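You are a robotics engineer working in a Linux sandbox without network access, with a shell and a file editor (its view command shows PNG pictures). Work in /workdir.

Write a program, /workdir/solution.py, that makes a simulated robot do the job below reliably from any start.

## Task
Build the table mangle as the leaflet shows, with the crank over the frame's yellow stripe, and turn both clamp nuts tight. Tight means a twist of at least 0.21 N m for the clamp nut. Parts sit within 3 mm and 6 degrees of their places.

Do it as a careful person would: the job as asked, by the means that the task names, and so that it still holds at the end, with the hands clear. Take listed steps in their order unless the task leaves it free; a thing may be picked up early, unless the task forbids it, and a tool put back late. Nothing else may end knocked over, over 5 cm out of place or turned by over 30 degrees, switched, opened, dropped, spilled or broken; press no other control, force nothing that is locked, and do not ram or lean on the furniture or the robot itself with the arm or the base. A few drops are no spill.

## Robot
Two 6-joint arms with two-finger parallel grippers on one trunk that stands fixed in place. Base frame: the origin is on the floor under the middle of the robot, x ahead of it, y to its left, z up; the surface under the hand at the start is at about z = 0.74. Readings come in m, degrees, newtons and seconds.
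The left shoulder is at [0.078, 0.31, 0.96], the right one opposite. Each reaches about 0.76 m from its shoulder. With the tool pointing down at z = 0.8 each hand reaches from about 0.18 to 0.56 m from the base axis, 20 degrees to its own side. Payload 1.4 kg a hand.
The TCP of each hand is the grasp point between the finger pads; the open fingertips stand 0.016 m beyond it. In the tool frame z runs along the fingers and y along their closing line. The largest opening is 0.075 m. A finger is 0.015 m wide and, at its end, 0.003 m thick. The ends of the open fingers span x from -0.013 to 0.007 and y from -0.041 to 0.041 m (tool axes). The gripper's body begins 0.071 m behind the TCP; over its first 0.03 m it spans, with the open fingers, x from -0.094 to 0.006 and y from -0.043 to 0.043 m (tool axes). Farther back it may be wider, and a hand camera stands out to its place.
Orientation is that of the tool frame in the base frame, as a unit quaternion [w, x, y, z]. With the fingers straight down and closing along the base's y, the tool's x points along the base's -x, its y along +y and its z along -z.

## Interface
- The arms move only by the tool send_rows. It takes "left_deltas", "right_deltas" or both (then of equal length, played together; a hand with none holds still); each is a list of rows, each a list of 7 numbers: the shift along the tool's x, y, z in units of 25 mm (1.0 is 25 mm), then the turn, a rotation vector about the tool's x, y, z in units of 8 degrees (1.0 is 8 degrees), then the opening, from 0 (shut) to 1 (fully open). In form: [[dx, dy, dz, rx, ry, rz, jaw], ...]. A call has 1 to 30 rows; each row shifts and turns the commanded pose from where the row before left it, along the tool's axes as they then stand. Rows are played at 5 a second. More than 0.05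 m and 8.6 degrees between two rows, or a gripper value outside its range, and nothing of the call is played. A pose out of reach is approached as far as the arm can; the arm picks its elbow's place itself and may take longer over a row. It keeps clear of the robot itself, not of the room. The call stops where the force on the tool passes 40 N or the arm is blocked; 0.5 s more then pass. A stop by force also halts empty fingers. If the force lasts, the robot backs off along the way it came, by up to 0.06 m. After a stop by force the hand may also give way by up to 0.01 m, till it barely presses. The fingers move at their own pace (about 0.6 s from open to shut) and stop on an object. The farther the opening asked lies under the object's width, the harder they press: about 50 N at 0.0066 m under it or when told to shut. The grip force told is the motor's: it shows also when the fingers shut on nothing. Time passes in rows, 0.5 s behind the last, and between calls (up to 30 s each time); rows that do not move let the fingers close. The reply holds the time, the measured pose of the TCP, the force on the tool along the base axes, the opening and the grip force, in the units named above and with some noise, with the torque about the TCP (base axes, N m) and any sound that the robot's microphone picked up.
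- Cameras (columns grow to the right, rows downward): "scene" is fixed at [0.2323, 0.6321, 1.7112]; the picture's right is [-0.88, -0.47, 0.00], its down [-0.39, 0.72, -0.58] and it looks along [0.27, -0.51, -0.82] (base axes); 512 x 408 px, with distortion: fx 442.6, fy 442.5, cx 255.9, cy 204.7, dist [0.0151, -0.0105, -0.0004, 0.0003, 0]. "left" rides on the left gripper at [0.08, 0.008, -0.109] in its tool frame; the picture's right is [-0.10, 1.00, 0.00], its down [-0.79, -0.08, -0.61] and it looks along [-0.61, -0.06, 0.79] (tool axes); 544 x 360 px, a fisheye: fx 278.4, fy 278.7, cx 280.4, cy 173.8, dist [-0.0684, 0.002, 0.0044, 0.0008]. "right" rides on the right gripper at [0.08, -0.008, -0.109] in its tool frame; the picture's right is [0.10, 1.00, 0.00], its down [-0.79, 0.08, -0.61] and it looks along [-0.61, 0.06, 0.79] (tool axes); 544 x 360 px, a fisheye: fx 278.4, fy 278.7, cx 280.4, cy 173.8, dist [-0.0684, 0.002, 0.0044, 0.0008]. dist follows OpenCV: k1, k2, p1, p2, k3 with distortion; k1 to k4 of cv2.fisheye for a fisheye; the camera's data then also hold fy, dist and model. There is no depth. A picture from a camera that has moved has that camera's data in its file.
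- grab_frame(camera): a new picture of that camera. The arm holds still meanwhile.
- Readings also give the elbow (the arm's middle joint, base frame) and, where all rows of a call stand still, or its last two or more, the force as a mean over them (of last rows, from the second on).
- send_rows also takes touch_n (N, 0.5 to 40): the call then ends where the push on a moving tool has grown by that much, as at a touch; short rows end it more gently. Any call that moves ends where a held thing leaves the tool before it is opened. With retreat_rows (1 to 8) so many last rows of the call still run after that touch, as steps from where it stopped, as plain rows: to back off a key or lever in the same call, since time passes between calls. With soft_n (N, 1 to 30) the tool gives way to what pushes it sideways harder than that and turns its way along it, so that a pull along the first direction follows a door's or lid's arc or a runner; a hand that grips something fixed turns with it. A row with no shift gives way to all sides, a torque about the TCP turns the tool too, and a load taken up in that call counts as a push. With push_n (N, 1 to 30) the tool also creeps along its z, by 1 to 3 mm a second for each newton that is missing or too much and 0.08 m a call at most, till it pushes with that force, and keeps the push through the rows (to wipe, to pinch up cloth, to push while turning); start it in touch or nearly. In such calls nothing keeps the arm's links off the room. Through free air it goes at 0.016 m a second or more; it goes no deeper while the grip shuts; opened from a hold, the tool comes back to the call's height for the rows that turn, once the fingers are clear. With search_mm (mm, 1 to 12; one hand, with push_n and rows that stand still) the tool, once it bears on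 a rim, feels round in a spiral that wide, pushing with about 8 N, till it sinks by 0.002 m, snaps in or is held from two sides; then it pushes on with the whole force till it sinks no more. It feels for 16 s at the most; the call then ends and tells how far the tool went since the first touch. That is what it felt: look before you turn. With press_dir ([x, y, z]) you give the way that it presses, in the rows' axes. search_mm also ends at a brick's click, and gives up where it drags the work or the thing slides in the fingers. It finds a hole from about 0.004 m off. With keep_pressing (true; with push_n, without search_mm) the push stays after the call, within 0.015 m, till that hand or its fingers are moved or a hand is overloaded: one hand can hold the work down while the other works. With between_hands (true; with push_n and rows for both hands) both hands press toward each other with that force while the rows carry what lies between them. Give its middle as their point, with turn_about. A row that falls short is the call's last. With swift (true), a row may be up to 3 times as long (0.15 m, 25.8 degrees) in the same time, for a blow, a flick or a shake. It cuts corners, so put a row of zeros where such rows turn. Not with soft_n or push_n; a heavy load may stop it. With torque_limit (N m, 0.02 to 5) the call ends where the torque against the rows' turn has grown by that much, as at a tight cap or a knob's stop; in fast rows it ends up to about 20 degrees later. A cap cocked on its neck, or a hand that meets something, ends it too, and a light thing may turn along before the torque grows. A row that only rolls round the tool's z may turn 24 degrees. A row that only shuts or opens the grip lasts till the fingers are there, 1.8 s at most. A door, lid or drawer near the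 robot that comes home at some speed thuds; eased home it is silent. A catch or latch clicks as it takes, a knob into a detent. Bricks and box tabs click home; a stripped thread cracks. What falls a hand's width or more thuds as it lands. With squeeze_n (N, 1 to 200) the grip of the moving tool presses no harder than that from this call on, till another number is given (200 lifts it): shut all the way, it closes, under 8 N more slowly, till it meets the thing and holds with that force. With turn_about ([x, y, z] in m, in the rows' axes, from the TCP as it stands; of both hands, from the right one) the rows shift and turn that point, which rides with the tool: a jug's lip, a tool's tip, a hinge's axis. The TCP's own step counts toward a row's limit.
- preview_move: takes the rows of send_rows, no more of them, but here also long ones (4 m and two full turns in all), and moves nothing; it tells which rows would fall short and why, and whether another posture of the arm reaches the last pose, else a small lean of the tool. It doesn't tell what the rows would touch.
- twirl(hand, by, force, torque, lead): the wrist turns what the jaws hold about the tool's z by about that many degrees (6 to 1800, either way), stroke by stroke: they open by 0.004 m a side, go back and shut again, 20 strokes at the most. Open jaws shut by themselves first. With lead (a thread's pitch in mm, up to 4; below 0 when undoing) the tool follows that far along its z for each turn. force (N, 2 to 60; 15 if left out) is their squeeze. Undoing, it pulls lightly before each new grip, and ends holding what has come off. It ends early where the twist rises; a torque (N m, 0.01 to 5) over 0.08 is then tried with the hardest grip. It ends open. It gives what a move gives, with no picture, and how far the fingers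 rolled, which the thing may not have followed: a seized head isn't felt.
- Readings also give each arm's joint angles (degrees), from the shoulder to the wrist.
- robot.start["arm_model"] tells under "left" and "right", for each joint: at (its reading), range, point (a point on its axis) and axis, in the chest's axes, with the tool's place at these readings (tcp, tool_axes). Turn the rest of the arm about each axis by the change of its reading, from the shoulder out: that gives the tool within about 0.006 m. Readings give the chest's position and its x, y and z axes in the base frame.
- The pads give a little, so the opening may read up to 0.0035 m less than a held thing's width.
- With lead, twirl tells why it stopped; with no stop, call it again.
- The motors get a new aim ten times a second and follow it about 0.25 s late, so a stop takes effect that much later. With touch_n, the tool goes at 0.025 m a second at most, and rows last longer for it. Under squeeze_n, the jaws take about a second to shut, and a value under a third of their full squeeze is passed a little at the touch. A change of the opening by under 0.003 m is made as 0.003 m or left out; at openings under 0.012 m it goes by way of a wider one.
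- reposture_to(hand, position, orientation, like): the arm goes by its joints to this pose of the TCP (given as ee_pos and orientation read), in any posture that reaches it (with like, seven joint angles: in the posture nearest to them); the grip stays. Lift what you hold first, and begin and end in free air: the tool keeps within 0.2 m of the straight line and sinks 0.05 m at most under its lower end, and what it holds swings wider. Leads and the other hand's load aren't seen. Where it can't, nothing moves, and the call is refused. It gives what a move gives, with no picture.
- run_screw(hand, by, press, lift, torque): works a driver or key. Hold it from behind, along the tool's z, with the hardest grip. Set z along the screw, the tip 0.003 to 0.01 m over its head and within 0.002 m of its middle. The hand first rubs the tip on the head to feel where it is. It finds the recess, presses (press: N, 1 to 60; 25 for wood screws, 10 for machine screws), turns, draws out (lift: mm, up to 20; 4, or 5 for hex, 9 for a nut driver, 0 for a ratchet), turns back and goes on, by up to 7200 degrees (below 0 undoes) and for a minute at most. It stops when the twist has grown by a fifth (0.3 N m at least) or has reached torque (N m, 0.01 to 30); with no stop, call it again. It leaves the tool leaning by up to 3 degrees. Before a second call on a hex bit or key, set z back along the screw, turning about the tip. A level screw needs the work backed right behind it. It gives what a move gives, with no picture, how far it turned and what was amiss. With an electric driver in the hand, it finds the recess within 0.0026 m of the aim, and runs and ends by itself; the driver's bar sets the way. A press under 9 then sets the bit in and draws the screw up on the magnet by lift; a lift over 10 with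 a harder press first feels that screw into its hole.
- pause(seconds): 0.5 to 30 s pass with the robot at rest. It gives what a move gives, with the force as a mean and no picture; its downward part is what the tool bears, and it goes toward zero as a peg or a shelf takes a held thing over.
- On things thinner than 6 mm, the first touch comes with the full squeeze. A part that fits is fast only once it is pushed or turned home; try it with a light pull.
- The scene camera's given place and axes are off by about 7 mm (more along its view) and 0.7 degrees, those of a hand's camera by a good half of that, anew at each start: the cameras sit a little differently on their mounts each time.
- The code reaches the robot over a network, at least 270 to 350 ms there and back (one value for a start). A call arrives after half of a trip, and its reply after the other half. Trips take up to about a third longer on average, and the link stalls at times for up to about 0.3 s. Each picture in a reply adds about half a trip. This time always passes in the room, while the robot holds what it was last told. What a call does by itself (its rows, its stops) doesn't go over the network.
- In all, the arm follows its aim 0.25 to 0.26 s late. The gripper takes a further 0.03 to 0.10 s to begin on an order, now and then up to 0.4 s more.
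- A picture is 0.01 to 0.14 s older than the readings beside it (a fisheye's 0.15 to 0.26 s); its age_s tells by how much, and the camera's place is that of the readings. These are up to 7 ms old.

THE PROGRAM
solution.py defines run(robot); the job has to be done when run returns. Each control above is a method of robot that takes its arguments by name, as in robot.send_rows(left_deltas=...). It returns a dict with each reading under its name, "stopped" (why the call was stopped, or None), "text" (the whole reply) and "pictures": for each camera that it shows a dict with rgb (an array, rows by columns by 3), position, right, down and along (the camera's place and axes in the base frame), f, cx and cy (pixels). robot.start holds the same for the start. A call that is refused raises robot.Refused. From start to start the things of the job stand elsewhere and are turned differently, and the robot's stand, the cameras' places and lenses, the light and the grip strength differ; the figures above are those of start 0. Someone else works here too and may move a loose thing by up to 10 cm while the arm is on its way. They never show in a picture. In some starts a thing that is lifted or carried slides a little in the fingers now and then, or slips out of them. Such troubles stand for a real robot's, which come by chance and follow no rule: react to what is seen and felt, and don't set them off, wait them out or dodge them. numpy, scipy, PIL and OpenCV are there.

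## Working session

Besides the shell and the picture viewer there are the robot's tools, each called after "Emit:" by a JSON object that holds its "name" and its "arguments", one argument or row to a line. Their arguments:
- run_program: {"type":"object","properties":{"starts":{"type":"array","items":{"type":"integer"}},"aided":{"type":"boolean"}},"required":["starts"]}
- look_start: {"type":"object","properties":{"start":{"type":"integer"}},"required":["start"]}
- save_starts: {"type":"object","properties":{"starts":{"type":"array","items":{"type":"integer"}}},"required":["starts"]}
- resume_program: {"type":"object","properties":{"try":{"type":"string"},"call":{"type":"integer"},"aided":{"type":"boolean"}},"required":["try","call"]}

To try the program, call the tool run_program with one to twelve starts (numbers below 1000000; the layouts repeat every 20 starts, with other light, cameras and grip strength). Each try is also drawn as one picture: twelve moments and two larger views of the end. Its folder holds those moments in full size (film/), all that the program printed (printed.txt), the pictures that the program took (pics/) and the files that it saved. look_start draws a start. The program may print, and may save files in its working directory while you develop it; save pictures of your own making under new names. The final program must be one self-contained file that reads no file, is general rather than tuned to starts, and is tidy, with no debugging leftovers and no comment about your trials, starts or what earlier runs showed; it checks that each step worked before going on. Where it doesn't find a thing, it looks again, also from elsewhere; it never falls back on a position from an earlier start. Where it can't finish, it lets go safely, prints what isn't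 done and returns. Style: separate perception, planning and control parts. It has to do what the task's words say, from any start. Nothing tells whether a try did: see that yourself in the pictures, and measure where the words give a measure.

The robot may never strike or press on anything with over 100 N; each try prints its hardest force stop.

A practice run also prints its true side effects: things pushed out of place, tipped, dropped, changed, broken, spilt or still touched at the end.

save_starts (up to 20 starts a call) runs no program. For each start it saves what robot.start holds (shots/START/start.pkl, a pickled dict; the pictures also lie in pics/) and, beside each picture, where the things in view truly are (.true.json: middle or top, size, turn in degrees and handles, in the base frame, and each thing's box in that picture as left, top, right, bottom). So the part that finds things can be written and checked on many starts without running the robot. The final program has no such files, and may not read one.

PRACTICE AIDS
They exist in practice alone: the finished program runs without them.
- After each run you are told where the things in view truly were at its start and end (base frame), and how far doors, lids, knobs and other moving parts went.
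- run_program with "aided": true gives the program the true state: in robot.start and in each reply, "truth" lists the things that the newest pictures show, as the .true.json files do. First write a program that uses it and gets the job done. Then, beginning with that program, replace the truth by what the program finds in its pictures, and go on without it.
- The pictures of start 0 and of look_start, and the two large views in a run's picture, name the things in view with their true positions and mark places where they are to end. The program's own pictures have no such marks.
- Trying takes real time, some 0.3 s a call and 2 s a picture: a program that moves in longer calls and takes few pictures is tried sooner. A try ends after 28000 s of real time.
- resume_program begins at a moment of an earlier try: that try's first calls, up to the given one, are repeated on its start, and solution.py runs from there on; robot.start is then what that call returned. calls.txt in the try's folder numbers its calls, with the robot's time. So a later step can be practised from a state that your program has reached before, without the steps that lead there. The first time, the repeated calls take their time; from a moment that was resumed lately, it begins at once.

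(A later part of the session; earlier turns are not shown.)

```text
  File "/workdir/src/j_job.py", line 71, in travel
    if not self.withdraw(other):
           ~~~~~~~~~~~~~^^^^^^^
  File "/workdir/src/j_job.py", line 80, in withdraw
    self.travel(arm, rest)
    ~~~~~~~~~~~^^^^^^^^^^^
  File "/workdir/src/j_job.py", line 71, in travel
    if not self.withdraw(other):
           ~~~~~~~~~~~~~^^^^^^^
  File "/workdir/src/j_job.py", line 80, in withdraw
    self.travel(arm, rest)
    ~~~~~~~~~~~^^^^^^^^^^^
  File "/workdir/src/j_job.py", line 71, in travel
    if not self.withdraw(other):
           ~~~~~~~~~~~~~^^^^^^^
  File "/workdir/src/j_job.py", line 80, in withdraw
    self.travel(arm, rest)
    ~~~~~~~~~~~^^^^^^^^^^^
  File "/workdir/src/j_job.py", line 71, in travel
    if not self.withdraw(other):
           ~~~~~~~~~~~~~^^^^^^^
  File "/workdir/src/j_job.py", line 80, in withdraw
    self.travel(arm, rest)
    ~~~~~~~~~~~^^^^^^^^^^^
  File "/workdir/src/j_job.py", line 71, in travel
    if not self.withdraw(other):
           ~~~~~~~~~~~~~^^^^^^^
  File "/workdir/src/j_job.py", line 80, in withdraw
    self.travel(arm, rest)
    ~~~~~~~~~~~^^^^^^^^^^^
  File "/workdir/src/j_job.py", line 71, in travel
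    if not self.withdraw(other):
           ~~~~~~~~~~~~~^^^^^^^
  File "/workdir/src/j_job.py", line 80, in withdraw
    self.travel(arm, rest)
    ~~~~~~~~~~~^^^^^^^^^^^
  File "/workdir/src/j_job.py", line 71, in travel
    if not self.withdraw(other):
           ~~~~~~~~~~~~~^^^^^^^
  File "/workdir/src/j_job.py", line 80, in withdraw
    self.travel(arm, rest)
    ~~~~~~~~~~~^^^^^^^^^^^
  File "/workdir/src/j_job.py", line 71, in travel
    if not self.withdraw(other):
           ~~~~~~~~~~~~~^^^^^^^
  File "/workdir/src/j_job.py", line 80, in withdraw
    self.travel(arm, rest)
    ~~~~~~~~~~~^^^^^^^^^^^
  File "/workdir/src/j_job.py", line 71, in travel
    if not self.withdraw(other):
           ~~~~~~~~~~~~~^^^^^^^
  File "/workdir/src/j_job.py", line 80, in withdraw
    self.travel(arm, rest)
    ~~~~~~~~~~~^^^^^^^^^^^
  File "/workdir/src/j_job.py", line 71, in travel
    if not self.withdraw(other):
           ~~~~~~~~~~~~~^^^^^^^
  File "/workdir/src/j_job.py", line 80, in withdraw
    self.travel(arm, rest)
    ~~~~~~~~~~~^^^^^^^^^^^
  File "/workdir/src/j_job.py", line 71, in travel
    if not self.withdraw(other):
           ~~~~~~~~~~~~~^^^^^^^
  File "/workdir/src/j_job.py", line 80, in withdraw
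    self.travel(arm, rest)
    ~~~~~~~~~~~^^^^^^^^^^^
  File "/workdir/src/j_job.py", line 71, in travel
    if not self.withdraw(other):
           ~~~~~~~~~~~~~^^^^^^^
  File "/workdir/src/j_job.py", line 80, in withdraw
    self.travel(arm, rest)
    ~~~~~~~~~~~^^^^^^^^^^^
  File "/workdir/src/j_job.py", line 71, in travel
    if not self.withdraw(other):
           ~~~~~~~~~~~~~^^^^^^^
  File "/workdir/src/j_job.py", line 80, in withdraw
    self.travel(arm, rest)
    ~~~~~~~~~~~^^^^^^^^^^^
  File "/workdir/src/j_job.py", line 71, in travel
    if not self.withdraw(other):
           ~~~~~~~~~~~~~^^^^^^^
  File "/workdir/src/j_job.py", line 80, in withdraw
    self.travel(arm, rest)
    ~~~~~~~~~~~^^^^^^^^^^^
  File "/workdir/src/j_job.py", line 71, in travel
    if not self.withdraw(other):
           ~~~~~~~~~~~~~^^^^^^^
  File "/workdir/src/j_job.py", line 80, in withdraw
    self.travel(arm, rest)
    ~~~~~~~~~~~^^^^^^^^^^^
  File "/workdir/src/j_job.py", line 71, in travel
    if not self.withdraw(other):
           ~~~~~~~~~~~~~^^^^^^^
  File "/workdir/src/j_job.py", line 80, in withdraw
    self.travel(arm, rest)
    ~~~~~~~~~~~^^^^^^^^^^^
  File "/workdir/src/j_job.py", line 71, in travel
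    if not self.withdraw(other):
           ~~~~~~~~~~~~~^^^^^^^
  File "/workdir/src/j_job.py", line 80, in withdraw
    self.travel(arm, rest)
    ~~~~~~~~~~~^^^^^^^^^^^
  File "/workdir/src/j_job.py", line 71, in travel
    if not self.withdraw(other):
           ~~~~~~~~~~~~~^^^^^^^
  File "/workdir/src/j_job.py", line 80, in withdraw
    self.travel(arm, rest)
    ~~~~~~~~~~~^^^^^^^^^^^
  File "/workdir/src/j_job.py", line 71, in travel
    if not self.withdraw(other):
           ~~~~~~~~~~~~~^^^^^^^
  File "/workdir/src/j_job.py", line 80, in withdraw
    self.travel(arm, rest)
    ~~~~~~~~~~~^^^^^^^^^^^
  File "/workdir/src/j_job.py", line 71, in travel
    if not self.withdraw(other):
           ~~~~~~~~~~~~~^^^^^^^
  File "/workdir/src/j_job.py", line 80, in withdraw
    self.travel(arm, rest)
    ~~~~~~~~~~~^^^^^^^^^^^
  File "/workdir/src/j_job.py", line 71, in travel
    if not self.withdraw(other):
           ~~~~~~~~~~~~~^^^^^^^
  File "/workdir/src/j_job.py", line 80, in withdraw
    self.travel(arm, rest)
    ~~~~~~~~~~~^^^^^^^^^^^
  File "/workdir/src/j_job.py", line 71, in travel
    if not self.withdraw(other):
           ~~~~~~~~~~~~~^^^^^^^
  File "/workdir/src/j_job.py", line 80, in withdraw
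    self.travel(arm, rest)
    ~~~~~~~~~~~^^^^^^^^^^^
  File "/workdir/src/j_job.py", line 71, in travel
    if not self.withdraw(other):
           ~~~~~~~~~~~~~^^^^^^^
  File "/workdir/src/j_job.py", line 80, in withdraw
    self.travel(arm, rest)
    ~~~~~~~~~~~^^^^^^^^^^^
  File "/workdir/src/j_job.py", line 71, in travel
    if not self.withdraw(other):
           ~~~~~~~~~~~~~^^^^^^^
  File "/workdir/src/j_job.py", line 80, in withdraw
    self.travel(arm, rest)
    ~~~~~~~~~~~^^^^^^^^^^^
  File "/workdir/src/j_job.py", line 71, in travel
    if not self.withdraw(other):
           ~~~~~~~~~~~~~^^^^^^^
  File "/workdir/src/j_job.py", line 80, in withdraw
    self.travel(arm, rest)
    ~~~~~~~~~~~^^^^^^^^^^^
  File "/workdir/src/j_job.py", line 71, in travel
    if not self.withdraw(other):
           ~~~~~~~~~~~~~^^^^^^^
  File "/workdir/src/j_job.py", line 80, in withdraw
    self.travel(arm, rest)
    ~~~~~~~~~~~^^^^^^^^^^^
  File "/workdir/src/j_job.py", line 71, in travel
    if not self.withdraw(other):
           ~~~~~~~~~~~~~^^^^^^^
  File "/workdir/src/j_job.py", line 80, in withdraw
    self.travel(arm, rest)
    ~~~~~~~~~~~^^^^^^^^^^^
  File "/workdir/src/j_job.py", line 71, in travel
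    if not self.withdraw(other):
           ~~~~~~~~~~~~~^^^^^^^
  File "/workdir/src/j_job.py", line 80, in withdraw
    self.travel(arm, rest)
    ~~~~~~~~~~~^^^^^^^^^^^
  File "/workdir/src/j_job.py", line 71, in travel
    if not self.withdraw(other):
           ~~~~~~~~~~~~~^^^^^^^
  File "/workdir/src/j_job.py", line 80, in withdraw
    self.travel(arm, rest)
    ~~~~~~~~~~~^^^^^^^^^^^
  File "/workdir/src/j_job.py", line 71, in travel
    if not self.withdraw(other):
           ~~~~~~~~~~~~~^^^^^^^
  File "/workdir/src/j_job.py", line 80, in withdraw
    self.travel(arm, rest)
    ~~~~~~~~~~~^^^^^^^^^^^
  File "/workdir/src/j_job.py", line 71, in travel
    if not self.withdraw(other):
           ~~~~~~~~~~~~~^^^^^^^
  File "/workdir/src/j_job.py", line 80, in withdraw
    self.travel(arm, rest)
    ~~~~~~~~~~~^^^^^^^^^^^
  File "/workdir/src/j_job.py", line 71, in travel
    if not self.withdraw(other):
           ~~~~~~~~~~~~~^^^^^^^
  File "/workdir/src/j_job.py", line 80, in withdraw
    self.travel(arm, rest)
    ~~~~~~~~~~~^^^^^^^^^^^
  File "/workdir/src/j_job.py", line 71, in travel
    if not self.withdraw(other):
           ~~~~~~~~~~~~~^^^^^^^
  File "/workdir/src/j_job.py", line 80, in withdraw
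    self.travel(arm, rest)
    ~~~~~~~~~~~^^^^^^^^^^^
  File "/workdir/src/j_job.py", line 71, in travel
    if not self.withdraw(other):
           ~~~~~~~~~~~~~^^^^^^^
  File "/workdir/src/j_job.py", line 80, in withdraw
    self.travel(arm, rest)
    ~~~~~~~~~~~^^^^^^^^^^^
  File "/workdir/src/j_job.py", line 71, in travel
    if not self.withdraw(other):
           ~~~~~~~~~~~~~^^^^^^^
  File "/workdir/src/j_job.py", line 80, in withdraw
    self.travel(arm, rest)
    ~~~~~~~~~~~^^^^^^^^^^^
  File "/workdir/src/j_job.py", line 71, in travel
    if not self.withdraw(other):
           ~~~~~~~~~~~~~^^^^^^^
  File "/workdir/src/j_job.py", line 80, in withdraw
    self.travel(arm, rest)
    ~~~~~~~~~~~^^^^^^^^^^^
  File "/workdir/src/j_job.py", line 71, in travel
    if not self.withdraw(other):
           ~~~~~~~~~~~~~^^^^^^^
  File "/workdir/src/j_job.py", line 80, in withdraw
    self.travel(arm, rest)
    ~~~~~~~~~~~^^^^^^^^^^^
  File "/workdir/src/j_job.py", line 71, in travel
    if not self.withdraw(other):
           ~~~~~~~~~~~~~^^^^^^^
  File "/workdir/src/j_job.py", line 80, in withdraw
    self.travel(arm, rest)
    ~~~~~~~~~~~^^^^^^^^^^^
  File "/workdir/src/j_job.py", line 71, in travel
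    if not self.withdraw(other):
           ~~~~~~~~~~~~~^^^^^^^
  File "/workdir/src/j_job.py", line 80, in withdraw
    self.travel(arm, rest)
    ~~~~~~~~~~~^^^^^^^^^^^
  File "/workdir/src/j_job.py", line 71, in travel
    if not self.withdraw(other):
           ~~~~~~~~~~~~~^^^^^^^
  File "/workdir/src/j_job.py", line 80, in withdraw
    self.travel(arm, rest)
    ~~~~~~~~~~~^^^^^^^^^^^
< truncated lines 401-5619 >
... File "/workdir/src/j_job.py", line 71, in travel
    if not self.withdraw(other):
           ~~~~~~~~~~~~~^^^^^^^
  File "/workdir/src/j_job.py", line 80, in withdraw
    self.travel(arm, rest)
    ~~~~~~~~~~~^^^^^^^^^^^
  File "/workdir/src/j_job.py", line 71, in travel
    if not self.withdraw(other):
           ~~~~~~~~~~~~~^^^^^^^
  File "/workdir/src/j_job.py", line 80, in withdraw
    self.travel(arm, rest)
    ~~~~~~~~~~~^^^^^^^^^^^
  File "/workdir/src/j_job.py", line 71, in travel
    if not self.withdraw(other):
           ~~~~~~~~~~~~~^^^^^^^
  File "/workdir/src/j_job.py", line 80, in withdraw
    self.travel(arm, rest)
    ~~~~~~~~~~~^^^^^^^^^^^
  File "/workdir/src/j_job.py", line 71, in travel
    if not self.withdraw(other):
           ~~~~~~~~~~~~~^^^^^^^
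  File "/workdir/src/j_job.py", line 80, in withdraw
    self.travel(arm, rest)
    ~~~~~~~~~~~^^^^^^^^^^^
  File "/workdir/src/j_job.py", line 71, in travel
    if not self.withdraw(other):
           ~~~~~~~~~~~~~^^^^^^^
  File "/workdir/src/j_job.py", line 80, in withdraw
    self.travel(arm, rest)
    ~~~~~~~~~~~^^^^^^^^^^^
  File "/workdir/src/j_job.py", line 71, in travel
    if not self.withdraw(other):
           ~~~~~~~~~~~~~^^^^^^^
  File "/workdir/src/j_job.py", line 80, in withdraw
    self.travel(arm, rest)
    ~~~~~~~~~~~^^^^^^^^^^^
  File "/workdir/src/j_job.py", line 71, in travel
    if not self.withdraw(other):
           ~~~~~~~~~~~~~^^^^^^^
  File "/workdir/src/j_job.py", line 80, in withdraw
    self.travel(arm, rest)
    ~~~~~~~~~~~^^^^^^^^^^^
  File "/workdir/src/j_job.py", line 71, in travel
    if not self.withdraw(other):
           ~~~~~~~~~~~~~^^^^^^^
  File "/workdir/src/j_job.py", line 80, in withdraw
    self.travel(arm, rest)
    ~~~~~~~~~~~^^^^^^^^^^^
  File "/workdir/src/j_job.py", line 71, in travel
    if not self.withdraw(other):
           ~~~~~~~~~~~~~^^^^^^^
  File "/workdir/src/j_job.py", line 80, in withdraw
    self.travel(arm, rest)
    ~~~~~~~~~~~^^^^^^^^^^^
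  File "/workdir/src/j_job.py", line 71, in travel
    if not self.withdraw(other):
           ~~~~~~~~~~~~~^^^^^^^
  File "/workdir/src/j_job.py", line 80, in withdraw
    self.travel(arm, rest)
    ~~~~~~~~~~~^^^^^^^^^^^
  File "/workdir/src/j_job.py", line 71, in travel
    if not self.withdraw(other):
           ~~~~~~~~~~~~~^^^^^^^
  File "/workdir/src/j_job.py", line 80, in withdraw
    self.travel(arm, rest)
    ~~~~~~~~~~~^^^^^^^^^^^
  File "/workdir/src/j_job.py", line 71, in travel
    if not self.withdraw(other):
           ~~~~~~~~~~~~~^^^^^^^
  File "/workdir/src/j_job.py", line 80, in withdraw
    self.travel(arm, rest)
    ~~~~~~~~~~~^^^^^^^^^^^
  File "/workdir/src/j_job.py", line 71, in travel
    if not self.withdraw(other):
           ~~~~~~~~~~~~~^^^^^^^
  File "/workdir/src/j_job.py", line 80, in withdraw
    self.travel(arm, rest)
    ~~~~~~~~~~~^^^^^^^^^^^
  File "/workdir/src/j_job.py", line 71, in travel
    if not self.withdraw(other):
           ~~~~~~~~~~~~~^^^^^^^
  File "/workdir/src/j_job.py", line 80, in withdraw
    self.travel(arm, rest)
    ~~~~~~~~~~~^^^^^^^^^^^
  File "/workdir/src/j_job.py", line 71, in travel
    if not self.withdraw(other):
           ~~~~~~~~~~~~~^^^^^^^
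  File "/workdir/src/j_job.py", line 80, in withdraw
    self.travel(arm, rest)
    ~~~~~~~~~~~^^^^^^^^^^^
  File "/workdir/src/j_job.py", line 71, in travel
    if not self.withdraw(other):
           ~~~~~~~~~~~~~^^^^^^^
  File "/workdir/src/j_job.py", line 80, in withdraw
    self.travel(arm, rest)
    ~~~~~~~~~~~^^^^^^^^^^^
  File "/workdir/src/j_job.py", line 71, in travel
    if not self.withdraw(other):
           ~~~~~~~~~~~~~^^^^^^^
  File "/workdir/src/j_job.py", line 80, in withdraw
    self.travel(arm, rest)
    ~~~~~~~~~~~^^^^^^^^^^^
  File "/workdir/src/j_job.py", line 71, in travel
    if not self.withdraw(other):
           ~~~~~~~~~~~~~^^^^^^^
  File "/workdir/src/j_job.py", line 80, in withdraw
    self.travel(arm, rest)
    ~~~~~~~~~~~^^^^^^^^^^^
  File "/workdir/src/j_job.py", line 71, in travel
    if not self.withdraw(other):
           ~~~~~~~~~~~~~^^^^^^^
  File "/workdir/src/j_job.py", line 80, in withdraw
    self.travel(arm, rest)
    ~~~~~~~~~~~^^^^^^^^^^^
  File "/workdir/src/j_job.py", line 71, in travel
    if not self.withdraw(other):
           ~~~~~~~~~~~~~^^^^^^^
  File "/workdir/src/j_job.py", line 80, in withdraw
    self.travel(arm, rest)
    ~~~~~~~~~~~^^^^^^^^^^^
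  File "/workdir/src/j_job.py", line 71, in travel
    if not self.withdraw(other):
           ~~~~~~~~~~~~~^^^^^^^
  File "/workdir/src/j_job.py", line 80, in withdraw
    self.travel(arm, rest)
    ~~~~~~~~~~~^^^^^^^^^^^
  File "/workdir/src/j_job.py", line 71, in travel
    if not self.withdraw(other):
           ~~~~~~~~~~~~~^^^^^^^
  File "/workdir/src/j_job.py", line 80, in withdraw
    self.travel(arm, rest)
    ~~~~~~~~~~~^^^^^^^^^^^
  File "/workdir/src/j_job.py", line 71, in travel
    if not self.withdraw(other):
           ~~~~~~~~~~~~~^^^^^^^
  File "/workdir/src/j_job.py", line 80, in withdraw
    self.travel(arm, rest)
    ~~~~~~~~~~~^^^^^^^^^^^
  File "/workdir/src/j_job.py", line 71, in travel
    if not self.withdraw(other):
           ~~~~~~~~~~~~~^^^^^^^
  File "/workdir/src/j_job.py", line 80, in withdraw
    self.travel(arm, rest)
    ~~~~~~~~~~~^^^^^^^^^^^
  File "/workdir/src/j_job.py", line 71, in travel
    if not self.withdraw(other):
           ~~~~~~~~~~~~~^^^^^^^
  File "/workdir/src/j_job.py", line 80, in withdraw
    self.travel(arm, rest)
    ~~~~~~~~~~~^^^^^^^^^^^
  File "/workdir/src/j_job.py", line 71, in travel
    if not self.withdraw(other):
           ~~~~~~~~~~~~~^^^^^^^
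  File "/workdir/src/j_job.py", line 80, in withdraw
    self.travel(arm, rest)
    ~~~~~~~~~~~^^^^^^^^^^^
  File "/workdir/src/j_job.py", line 71, in travel
    if not self.withdraw(other):
           ~~~~~~~~~~~~~^^^^^^^
  File "/workdir/src/j_job.py", line 80, in withdraw
    self.travel(arm, rest)
    ~~~~~~~~~~~^^^^^^^^^^^
  File "/workdir/src/j_job.py", line 71, in travel
    if not self.withdraw(other):
           ~~~~~~~~~~~~~^^^^^^^
  File "/workdir/src/j_job.py", line 80, in withdraw
    self.travel(arm, rest)
    ~~~~~~~~~~~^^^^^^^^^^^
  File "/workdir/src/j_job.py", line 71, in travel
    if not self.withdraw(other):
           ~~~~~~~~~~~~~^^^^^^^
  File "/workdir/src/j_job.py", line 80, in withdraw
    self.travel(arm, rest)
    ~~~~~~~~~~~^^^^^^^^^^^
  File "/workdir/src/j_job.py", line 71, in travel
    if not self.withdraw(other):
           ~~~~~~~~~~~~~^^^^^^^
  File "/workdir/src/j_job.py", line 80, in withdraw
    self.travel(arm, rest)
    ~~~~~~~~~~~^^^^^^^^^^^
  File "/workdir/src/j_job.py", line 71, in travel
    if not self.withdraw(other):
           ~~~~~~~~~~~~~^^^^^^^
  File "/workdir/src/j_job.py", line 80, in withdraw
    self.travel(arm, rest)
    ~~~~~~~~~~~^^^^^^^^^^^
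  File "/workdir/src/j_job.py", line 71, in travel
    if not self.withdraw(other):
           ~~~~~~~~~~~~~^^^^^^^
  File "/workdir/src/j_job.py", line 80, in withdraw
    self.travel(arm, rest)
    ~~~~~~~~~~~^^^^^^^^^^^
  File "/workdir/src/j_job.py", line 71, in travel
    if not self.withdraw(other):
           ~~~~~~~~~~~~~^^^^^^^
  File "/workdir/src/j_job.py", line 80, in withdraw
    self.travel(arm, rest)
    ~~~~~~~~~~~^^^^^^^^^^^
  File "/workdir/src/j_job.py", line 71, in travel
    if not self.withdraw(other):
           ~~~~~~~~~~~~~^^^^^^^
  File "/workdir/src/j_job.py", line 80, in withdraw
    self.travel(arm, rest)
    ~~~~~~~~~~~^^^^^^^^^^^
  File "/workdir/src/j_job.py", line 71, in travel
    if not self.withdraw(other):
           ~~~~~~~~~~~~~^^^^^^^
  File "/workdir/src/j_job.py", line 80, in withdraw
    self.travel(arm, rest)
    ~~~~~~~~~~~^^^^^^^^^^^
  File "/workdir/src/j_job.py", line 71, in travel
    if not self.withdraw(other):
           ~~~~~~~~~~~~~^^^^^^^
  File "/workdir/src/j_job.py", line 80, in withdraw
    self.travel(arm, rest)
    ~~~~~~~~~~~^^^^^^^^^^^
  File "/workdir/src/j_job.py", line 71, in travel
    if not self.withdraw(other):
           ~~~~~~~~~~~~~^^^^^^^
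  File "/workdir/src/j_job.py", line 80, in withdraw
    self.travel(arm, rest)
    ~~~~~~~~~~~^^^^^^^^^^^
  File "/workdir/src/j_job.py", line 71, in travel
    if not self.withdraw(other):
           ~~~~~~~~~~~~~^^^^^^^
  File "/workdir/src/j_job.py", line 80, in withdraw
    self.travel(arm, rest)
    ~~~~~~~~~~~^^^^^^^^^^^
  File "/workdir/src/j_job.py", line 71, in travel
    if not self.withdraw(other):
           ~~~~~~~~~~~~~^^^^^^^
  File "/workdir/src/j_job.py", line 80, in withdraw
    self.travel(arm, rest)
    ~~~~~~~~~~~^^^^^^^^^^^
  File "/workdir/src/j_job.py", line 71, in travel
    if not self.withdraw(other):
           ~~~~~~~~~~~~~^^^^^^^
  File "/workdir/src/j_job.py", line 80, in withdraw
    self.travel(arm, rest)
    ~~~~~~~~~~~^^^^^^^^^^^
  File "/workdir/src/j_job.py", line 71, in travel
    if not self.withdraw(other):
           ~~~~~~~~~~~~~^^^^^^^
  File "/workdir/src/j_job.py", line 80, in withdraw
    self.travel(arm, rest)
    ~~~~~~~~~~~^^^^^^^^^^^
  File "/workdir/src/j_job.py", line 71, in travel
    if not self.withdraw(other):
           ~~~~~~~~~~~~~^^^^^^^
  File "/workdir/src/j_job.py", line 80, in withdraw
    self.travel(arm, rest)
    ~~~~~~~~~~~^^^^^^^^^^^
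  File "/workdir/src/j_job.py", line 71, in travel
    if not self.withdraw(other):
           ~~~~~~~~~~~~~^^^^^^^
  File "/workdir/src/j_job.py", line 80, in withdraw
    self.travel(arm, rest)
    ~~~~~~~~~~~^^^^^^^^^^^
  File "/workdir/src/j_job.py", line 71, in travel
    if not self.withdraw(other):
           ~~~~~~~~~~~~~^^^^^^^
  File "/workdir/src/j_job.py", line 80, in withdraw
    self.travel(arm, rest)
    ~~~~~~~~~~~^^^^^^^^^^^
  File "/workdir/src/j_job.py", line 71, in travel
    if not self.withdraw(other):
           ~~~~~~~~~~~~~^^^^^^^
  File "/workdir/src/j_job.py", line 80, in withdraw
    self.travel(arm, rest)
    ~~~~~~~~~~~^^^^^^^^^^^
  File "/workdir/src/j_job.py", line 71, in travel
    if not self.withdraw(other):
           ~~~~~~~~~~~~~^^^^^^^
  File "/workdir/src/j_job.py", line 80, in withdraw
    self.travel(arm, rest)
    ~~~~~~~~~~~^^^^^^^^^^^
  File "/workdir/src/j_job.py", line 71, in travel
    if not self.withdraw(other):
           ~~~~~~~~~~~~~^^^^^^^
  File "/workdir/src/j_job.py", line 80, in withdraw
    self.travel(arm, rest)
    ~~~~~~~~~~~^^^^^^^^^^^
  File "/workdir/src/j_job.py", line 71, in travel
    if not self.withdraw(other):
           ~~~~~~~~~~~~~^^^^^^^
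  File "/workdir/src/j_job.py", line 80, in withdraw
    self.travel(arm, rest)
    ~~~~~~~~~~~^^^^^^^^^^^
  File "/workdir/src/j_job.py", line 71, in travel
    if not self.withdraw(other):
           ~~~~~~~~~~~~~^^^^^^^
  File "/workdir/src/j_job.py", line 80, in withdraw
    self.travel(arm, rest)
    ~~~~~~~~~~~^^^^^^^^^^^
  File "/workdir/src/j_job.py", line 71, in travel
    if not self.withdraw(other):
           ~~~~~~~~~~~~~^^^^^^^
  File "/workdir/src/j_job.py", line 80, in withdraw
    self.travel(arm, rest)
    ~~~~~~~~~~~^^^^^^^^^^^
  File "/workdir/src/j_job.py", line 71, in travel
    if not self.withdraw(other):
           ~~~~~~~~~~~~~^^^^^^^
  File "/workdir/src/j_job.py", line 80, in withdraw
    self.travel(arm, rest)
    ~~~~~~~~~~~^^^^^^^^^^^
  File "/workdir/src/j_job.py", line 71, in travel
    if not self.withdraw(other):
           ~~~~~~~~~~~~~^^^^^^^
  File "/workdir/src/j_job.py", line 80, in withdraw
    self.travel(arm, rest)
    ~~~~~~~~~~~^^^^^^^^^^^
  File "/workdir/src/j_job.py", line 71, in travel
    if not self.withdraw(other):
           ~~~~~~~~~~~~~^^^^^^^
  File "/workdir/src/j_job.py", line 80, in withdraw
    self.travel(arm, rest)
    ~~~~~~~~~~~^^^^^^^^^^^
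  File "/workdir/src/j_job.py", line 71, in travel
    if not self.withdraw(other):
           ~~~~~~~~~~~~~^^^^^^^
  File "/workdir/src/j_job.py", line 80, in withdraw
    self.travel(arm, rest)
    ~~~~~~~~~~~^^^^^^^^^^^
  File "/workdir/src/j_job.py", line 71, in travel
    if not self.withdraw(other):
           ~~~~~~~~~~~~~^^^^^^^
  File "/workdir/src/j_job.py", line 80, in withdraw
    self.travel(arm, rest)
    ~~~~~~~~~~~^^^^^^^^^^^
  File "/workdir/src/j_job.py", line 71, in travel
    if not self.withdraw(other):
           ~~~~~~~~~~~~~^^^^^^^
  File "/workdir/src/j_job.py", line 80, in withdraw
    self.travel(arm, rest)
    ~~~~~~~~~~~^^^^^^^^^^^
  File "/workdir/src/j_job.py", line 71, in travel
    if not self.withdraw(other):
           ~~~~~~~~~~~~~^^^^^^^
  File "/workdir/src/j_job.py", line 80, in withdraw
    self.travel(arm, rest)
    ~~~~~~~~~~~^^^^^^^^^^^
  File "/workdir/src/j_job.py", line 71, in travel
    if not self.withdraw(other):
           ~~~~~~~~~~~~~^^^^^^^
  File "/workdir/src/j_job.py", line 80, in withdraw
    self.travel(arm, rest)
    ~~~~~~~~~~~^^^^^^^^^^^
  File "/workdir/src/j_job.py", line 68, in travel
    path = plan_path(arm, room, goal, max(arm.opening, arm.jaw), load)
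  File "/workdir/src/h_planning.py", line 92, in plan_path
    known[i, j] = known[j, i] = passable(nodes[i], nodes[j])
                                ~~~~~~~~^^^^^^^^^^^^^^^^^^^^
  File "/workdir/src/h_planning.py", line 65, in passable
    if clearance(q, need + MM, need) < need:
       ~~~~~~~~~^^^^^^^^^^^^^^^^^^^^
  File "/workdir/src/h_planning.py", line 52, in clearance
    return room.clearance(movers + ([(load[0], movers[0][1] @ load[1])] if load else []), most, need)
           ~~~~~~~~~~~~~~^^^^^^^^^^^^^^^^^^^^^^^^^^^^^^^^^^^^^^^^^^^^^^^^^^^^^^^^^^^^^^^^^^^^^^^^^^^^
  File "/workdir/src/h_planning.py", line 35, in clearance
    most = min(most, points[:, 2].min() - TABLE + 3 * MM, self.ground.from_tall(points))
                                                          ~~~~~~~~~~~~~~~~~~~~~^^^^^^^^
  File "/workdir/src/g1_ground.py", line 37, in from_tall
    return self.lookup(self.tall_distance, points[points[:, 2] < TABLE + 0.3]).min(initial=1.0)
           ~~~~~~~~~~~^^^^^^^^^^^^^^^^^^^^^^^^^^^^^^^^^^^^^^^^^^^^^^^^^^^^^^^^
  File "/workdir/src/g1_ground.py", line 20, in lookup
    cells = np.clip(((points[..., :2] - cls.CORNER) / cls.CELL).astype(int), 0, np.array(cls.CELLS) - 1)
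    return _wrapfunc(a, 'clip', a_min, a_max, out=out, **kwargs)
    return bound(*args, **kwds)
    if type(min) is int and min <= np.iinfo(a.dtype).min:
                                   ~~~~~~~~^^^^^^^^^
RecursionError: maximum recursion depth exceeded
```

```bash
cd /workdir; ls; wc -l src/*.py; cat src/a_geometry.py src/b_kinematics.py
```

```text
FP.pkl
kin.pkl
kin2.pkl
lib.py
mont.py
off.py
old
p1.py
p2.py
picl.py
pics
plot.py
r1.py
r10.py
r11.py
r12.py
r13.py
r14.py
r2.py
r3.py
r4.py
r5.py
r6.py
r7.py
r8.py
r9.py
rays.pkl
refine.py
runs
shots
solution.py
src
start0
t0.py
t1.py
t10.py
t11.py
t2.py
t3.py
t4.py
t5.py
t6.py
t7.py
t8.py
t9.py
truth.py
up.py
v
v004.pkl
  115 src/a_geometry.py
   76 src/b_kinematics.py
  104 src/c_solids.py
  119 src/d_shapes.py
  237 src/e_vision.py
  184 src/f_belief.py
   39 src/g1_ground.py
   53 src/g2_sight.py
  353 src/h_planning.py
  126 src/i_control.py
  286 src/j_job.py
   76 src/x_base.py
   59 src/x_params.py
 1827 total
"""Builds the table mangle: drip pan, rollers, blocks, springs, boards, top bar and nuts.

Lengths are in metres and poses are 4 x 4 matrices; the shapes of the parts are in millimetres.
"""
import collections
import functools
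import itertools
import math

import cv2
import numpy as np
from scipy.ndimage import gaussian_filter1d
from scipy.sparse.csgraph import dijkstra
from scipy.spatial import ConvexHull
from scipy.spatial.transform import Rotation

MM = 0.001
UP = np.array([0.0, 0.0, 1.0])


# ======================================================================================
# Geometry
# ======================================================================================

def rot(vector):
    return cv2.Rodrigues(np.asarray(vector, float))[0]


def rotvec(R):
    sine = np.array([R[2, 1] - R[1, 2], R[0, 2] - R[2, 0], R[1, 0] - R[0, 1]]) / 2
    size, cosine = math.sqrt(sine @ sine), (np.trace(R) - 1) / 2
    if cosine < -0.99:
        return Rotation.from_matrix(R).as_rotvec()
    return sine * math.atan2(size, cosine) / max(size, 1e-12)


def rx(degrees):
    return rot([np.radians(degrees), 0, 0])


def ry(degrees):
    return rot([0, np.radians(degrees), 0])


def rz(degrees):
    return rot([0, 0, np.radians(degrees)])


def pose(R=None, p=(0, 0, 0)):
    T = np.eye(4)
    if R is not None:
        T[:3, :3] = R
    T[:3, 3] = p
    return T


def shift(x=0.0, y=0.0, z=0.0):
    return pose(None, (x, y, z))


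def inv(T):
    return pose(T[:3, :3].T, -T[:3, :3].T @ T[:3, 3])


def apply(T, points):
    return np.asarray(points) @ T[:3, :3].T + T[:3, 3]


def screw(x):
    """The pose after a small steady motion with velocity x[:3] and turn x[3:]."""
    half = rot(x[3:] / 2)
    return pose(half @ half, half @ x[:3])


def unscrew(T):
    turn = rotvec(T[:3, :3])
    return np.r_[rot(-turn / 2) @ T[:3, 3], turn]


def adjoint(T):
    """Takes such motions from the frame T to the frame that T is given in."""
    A = np.zeros((6, 6))
    A[:3, :3] = A[3:, 3:] = T[:3, :3]
    A[:3, 3:] = np.cross(T[:3, 3], T[:3, :3].T).T
    return A


def spread(millimetres, degrees):
    """The covariance of a pose, from one or three deviations each of place and turn."""
    return np.diag(np.r_[np.ones(3) * millimetres * MM, np.ones(3) * np.radians(degrees)] ** 2)


def blend(A, B, share):
    turn = rotvec(A[:3, :3].T @ B[:3, :3])
    return pose(A[:3, :3] @ rot(turn * share), A[:3, 3] + share * (B[:3, 3] - A[:3, 3]))


def gap(A, B):
    """Distance and angle (degrees) between two poses."""
    turn = rotvec(A[:3, :3].T @ B[:3, :3])
    return np.linalg.norm(A[:3, 3] - B[:3, 3]), np.degrees(np.linalg.norm(turn))


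def heading(T):
    return np.degrees(np.arctan2(T[1, 0], T[0, 0]))


def wrap(degrees, period=360.0):
    return (degrees + period / 2) % period - period / 2


def unit(v):
    return v / np.maximum(np.linalg.norm(v, axis=-1, keepdims=True), 1e-12)


# ======================================================================================
# Kinematics of the arms (joint angles in degrees)
# ======================================================================================

SIDES = {"left": 1, "right": -1}
TABLE = 0.74
DOWN = np.diag([-1.0, 1.0, -1.0])
JOINT_AXES = np.array([[0, 0, 1], [0, 1, 0], [0, 1, 0], [0, 1, 0], [1, 0, 0], [0, 0, 1]], float)
JOINT_POINTS = np.array([[0, 0, 0], [0.02, 0, 0], [0.02, 0, 0.264], [0.265, 0, 0.324],
                         [0.265, 0, 0.25], [0.265, 0, 0.2147]])
JOINT_REST = np.array([0, 0, 90, 90, 0, 0.0])
JOINT_LOW = np.array([-120, -88, 0, -88, -88, -118.0])
JOINT_HIGH = np.array([120, 118, 175, 88, 88, 118.0])
TOOL_AT_REST = pose(DOWN, (0.221, 0, 0.0837))
WRIST_IN_TOOL = np.array([-0.044, 0, -0.1663])
UPPER_ARM, FOREARM, FOREARM_BEND = 0.264, math.hypot(0.245, 0.06), math.atan2(0.06, 0.245)


def arm_base(side):
    return np.array([0.06, 0.3 * SIDES[side], 0.96])


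def tool_axes(yaw, tilt=0.0, roll=0.0):
    """Fingers down with the camera behind them, then tilted forward and turned."""
    return rz(yaw) @ ry(-tilt) @ rx(roll) @ DOWN


def links(side, q):
    """How each of the six links is displaced from the posture of rest."""
    T, chain = pose(None, arm_base(side)), []
    for axis, point, angle in zip(JOINT_AXES, JOINT_POINTS, np.radians(q - JOINT_REST)):
        R = rot(axis * angle)
        T = T @ pose(R, point - R @ point)
        chain.append(T)
    return np.array(chain)


def forward(side, q):
    return links(side, q)[-1] @ TOOL_AT_REST


def joint_twists(side, q, about=(0, 0, 0)):
    """Columns: the velocity of a point and the turn that each joint gives, per radian."""
    chain = links(side, q)
    axes = np.einsum("jab,jb->ja", chain[:, :3, :3], JOINT_AXES)
    points = np.einsum("jab,jb->ja", chain[:, :3, :3], JOINT_POINTS) + chain[:, :3, 3]
    return np.c_[np.cross(axes, np.asarray(about) - points), axes].T


def inverse(side, T):
    """Joint angles for a pose of the tool, or None if it is too far away."""
    x, y, z = T[:3, 3] + T[:3, :3] @ WRIST_IN_TOOL - arm_base(side)
    swing = math.degrees(math.atan2(y, x))
    R = rz(-swing) @ T[:3, :3]
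    sway = math.degrees(math.asin(min(1.0, max(-1.0, R[1, 2]))))
    pitch = math.atan2(-R[0, 2], -R[2, 2])
    rest = (ry(math.degrees(pitch)) @ rx(sway)).T @ R @ DOWN
    out, up = math.hypot(x, y) - 0.02 + 0.074 * math.sin(pitch), z + 0.074 * math.cos(pitch)
    cosine = (out ** 2 + up ** 2 - UPPER_ARM ** 2 - FOREARM ** 2) / (2 * UPPER_ARM * FOREARM)
    if abs(cosine) > 1:
        return None
    bend = math.acos(cosine)
    shoulder = math.atan2(out, up) - math.atan2(FOREARM * math.sin(bend), UPPER_ARM + FOREARM * cosine)
    elbow = bend + FOREARM_BEND
    return np.array([swing, *np.degrees([shoulder, elbow, math.pi + pitch - shoulder - elbow]),
                     sway, heading(rest)])


def joint_room(q):
    """Degrees left to the nearest end of a joint's range, or millimetres to the end of the reach."""
    if q is None:
        return -math.inf
    slack = (UPPER_ARM + FOREARM) / MM * (1 - math.cos((math.radians(q[2]) - FOREARM_BEND) / 2))
    return min(np.min(q - JOINT_LOW), np.min(JOINT_HIGH - q), slack)
```

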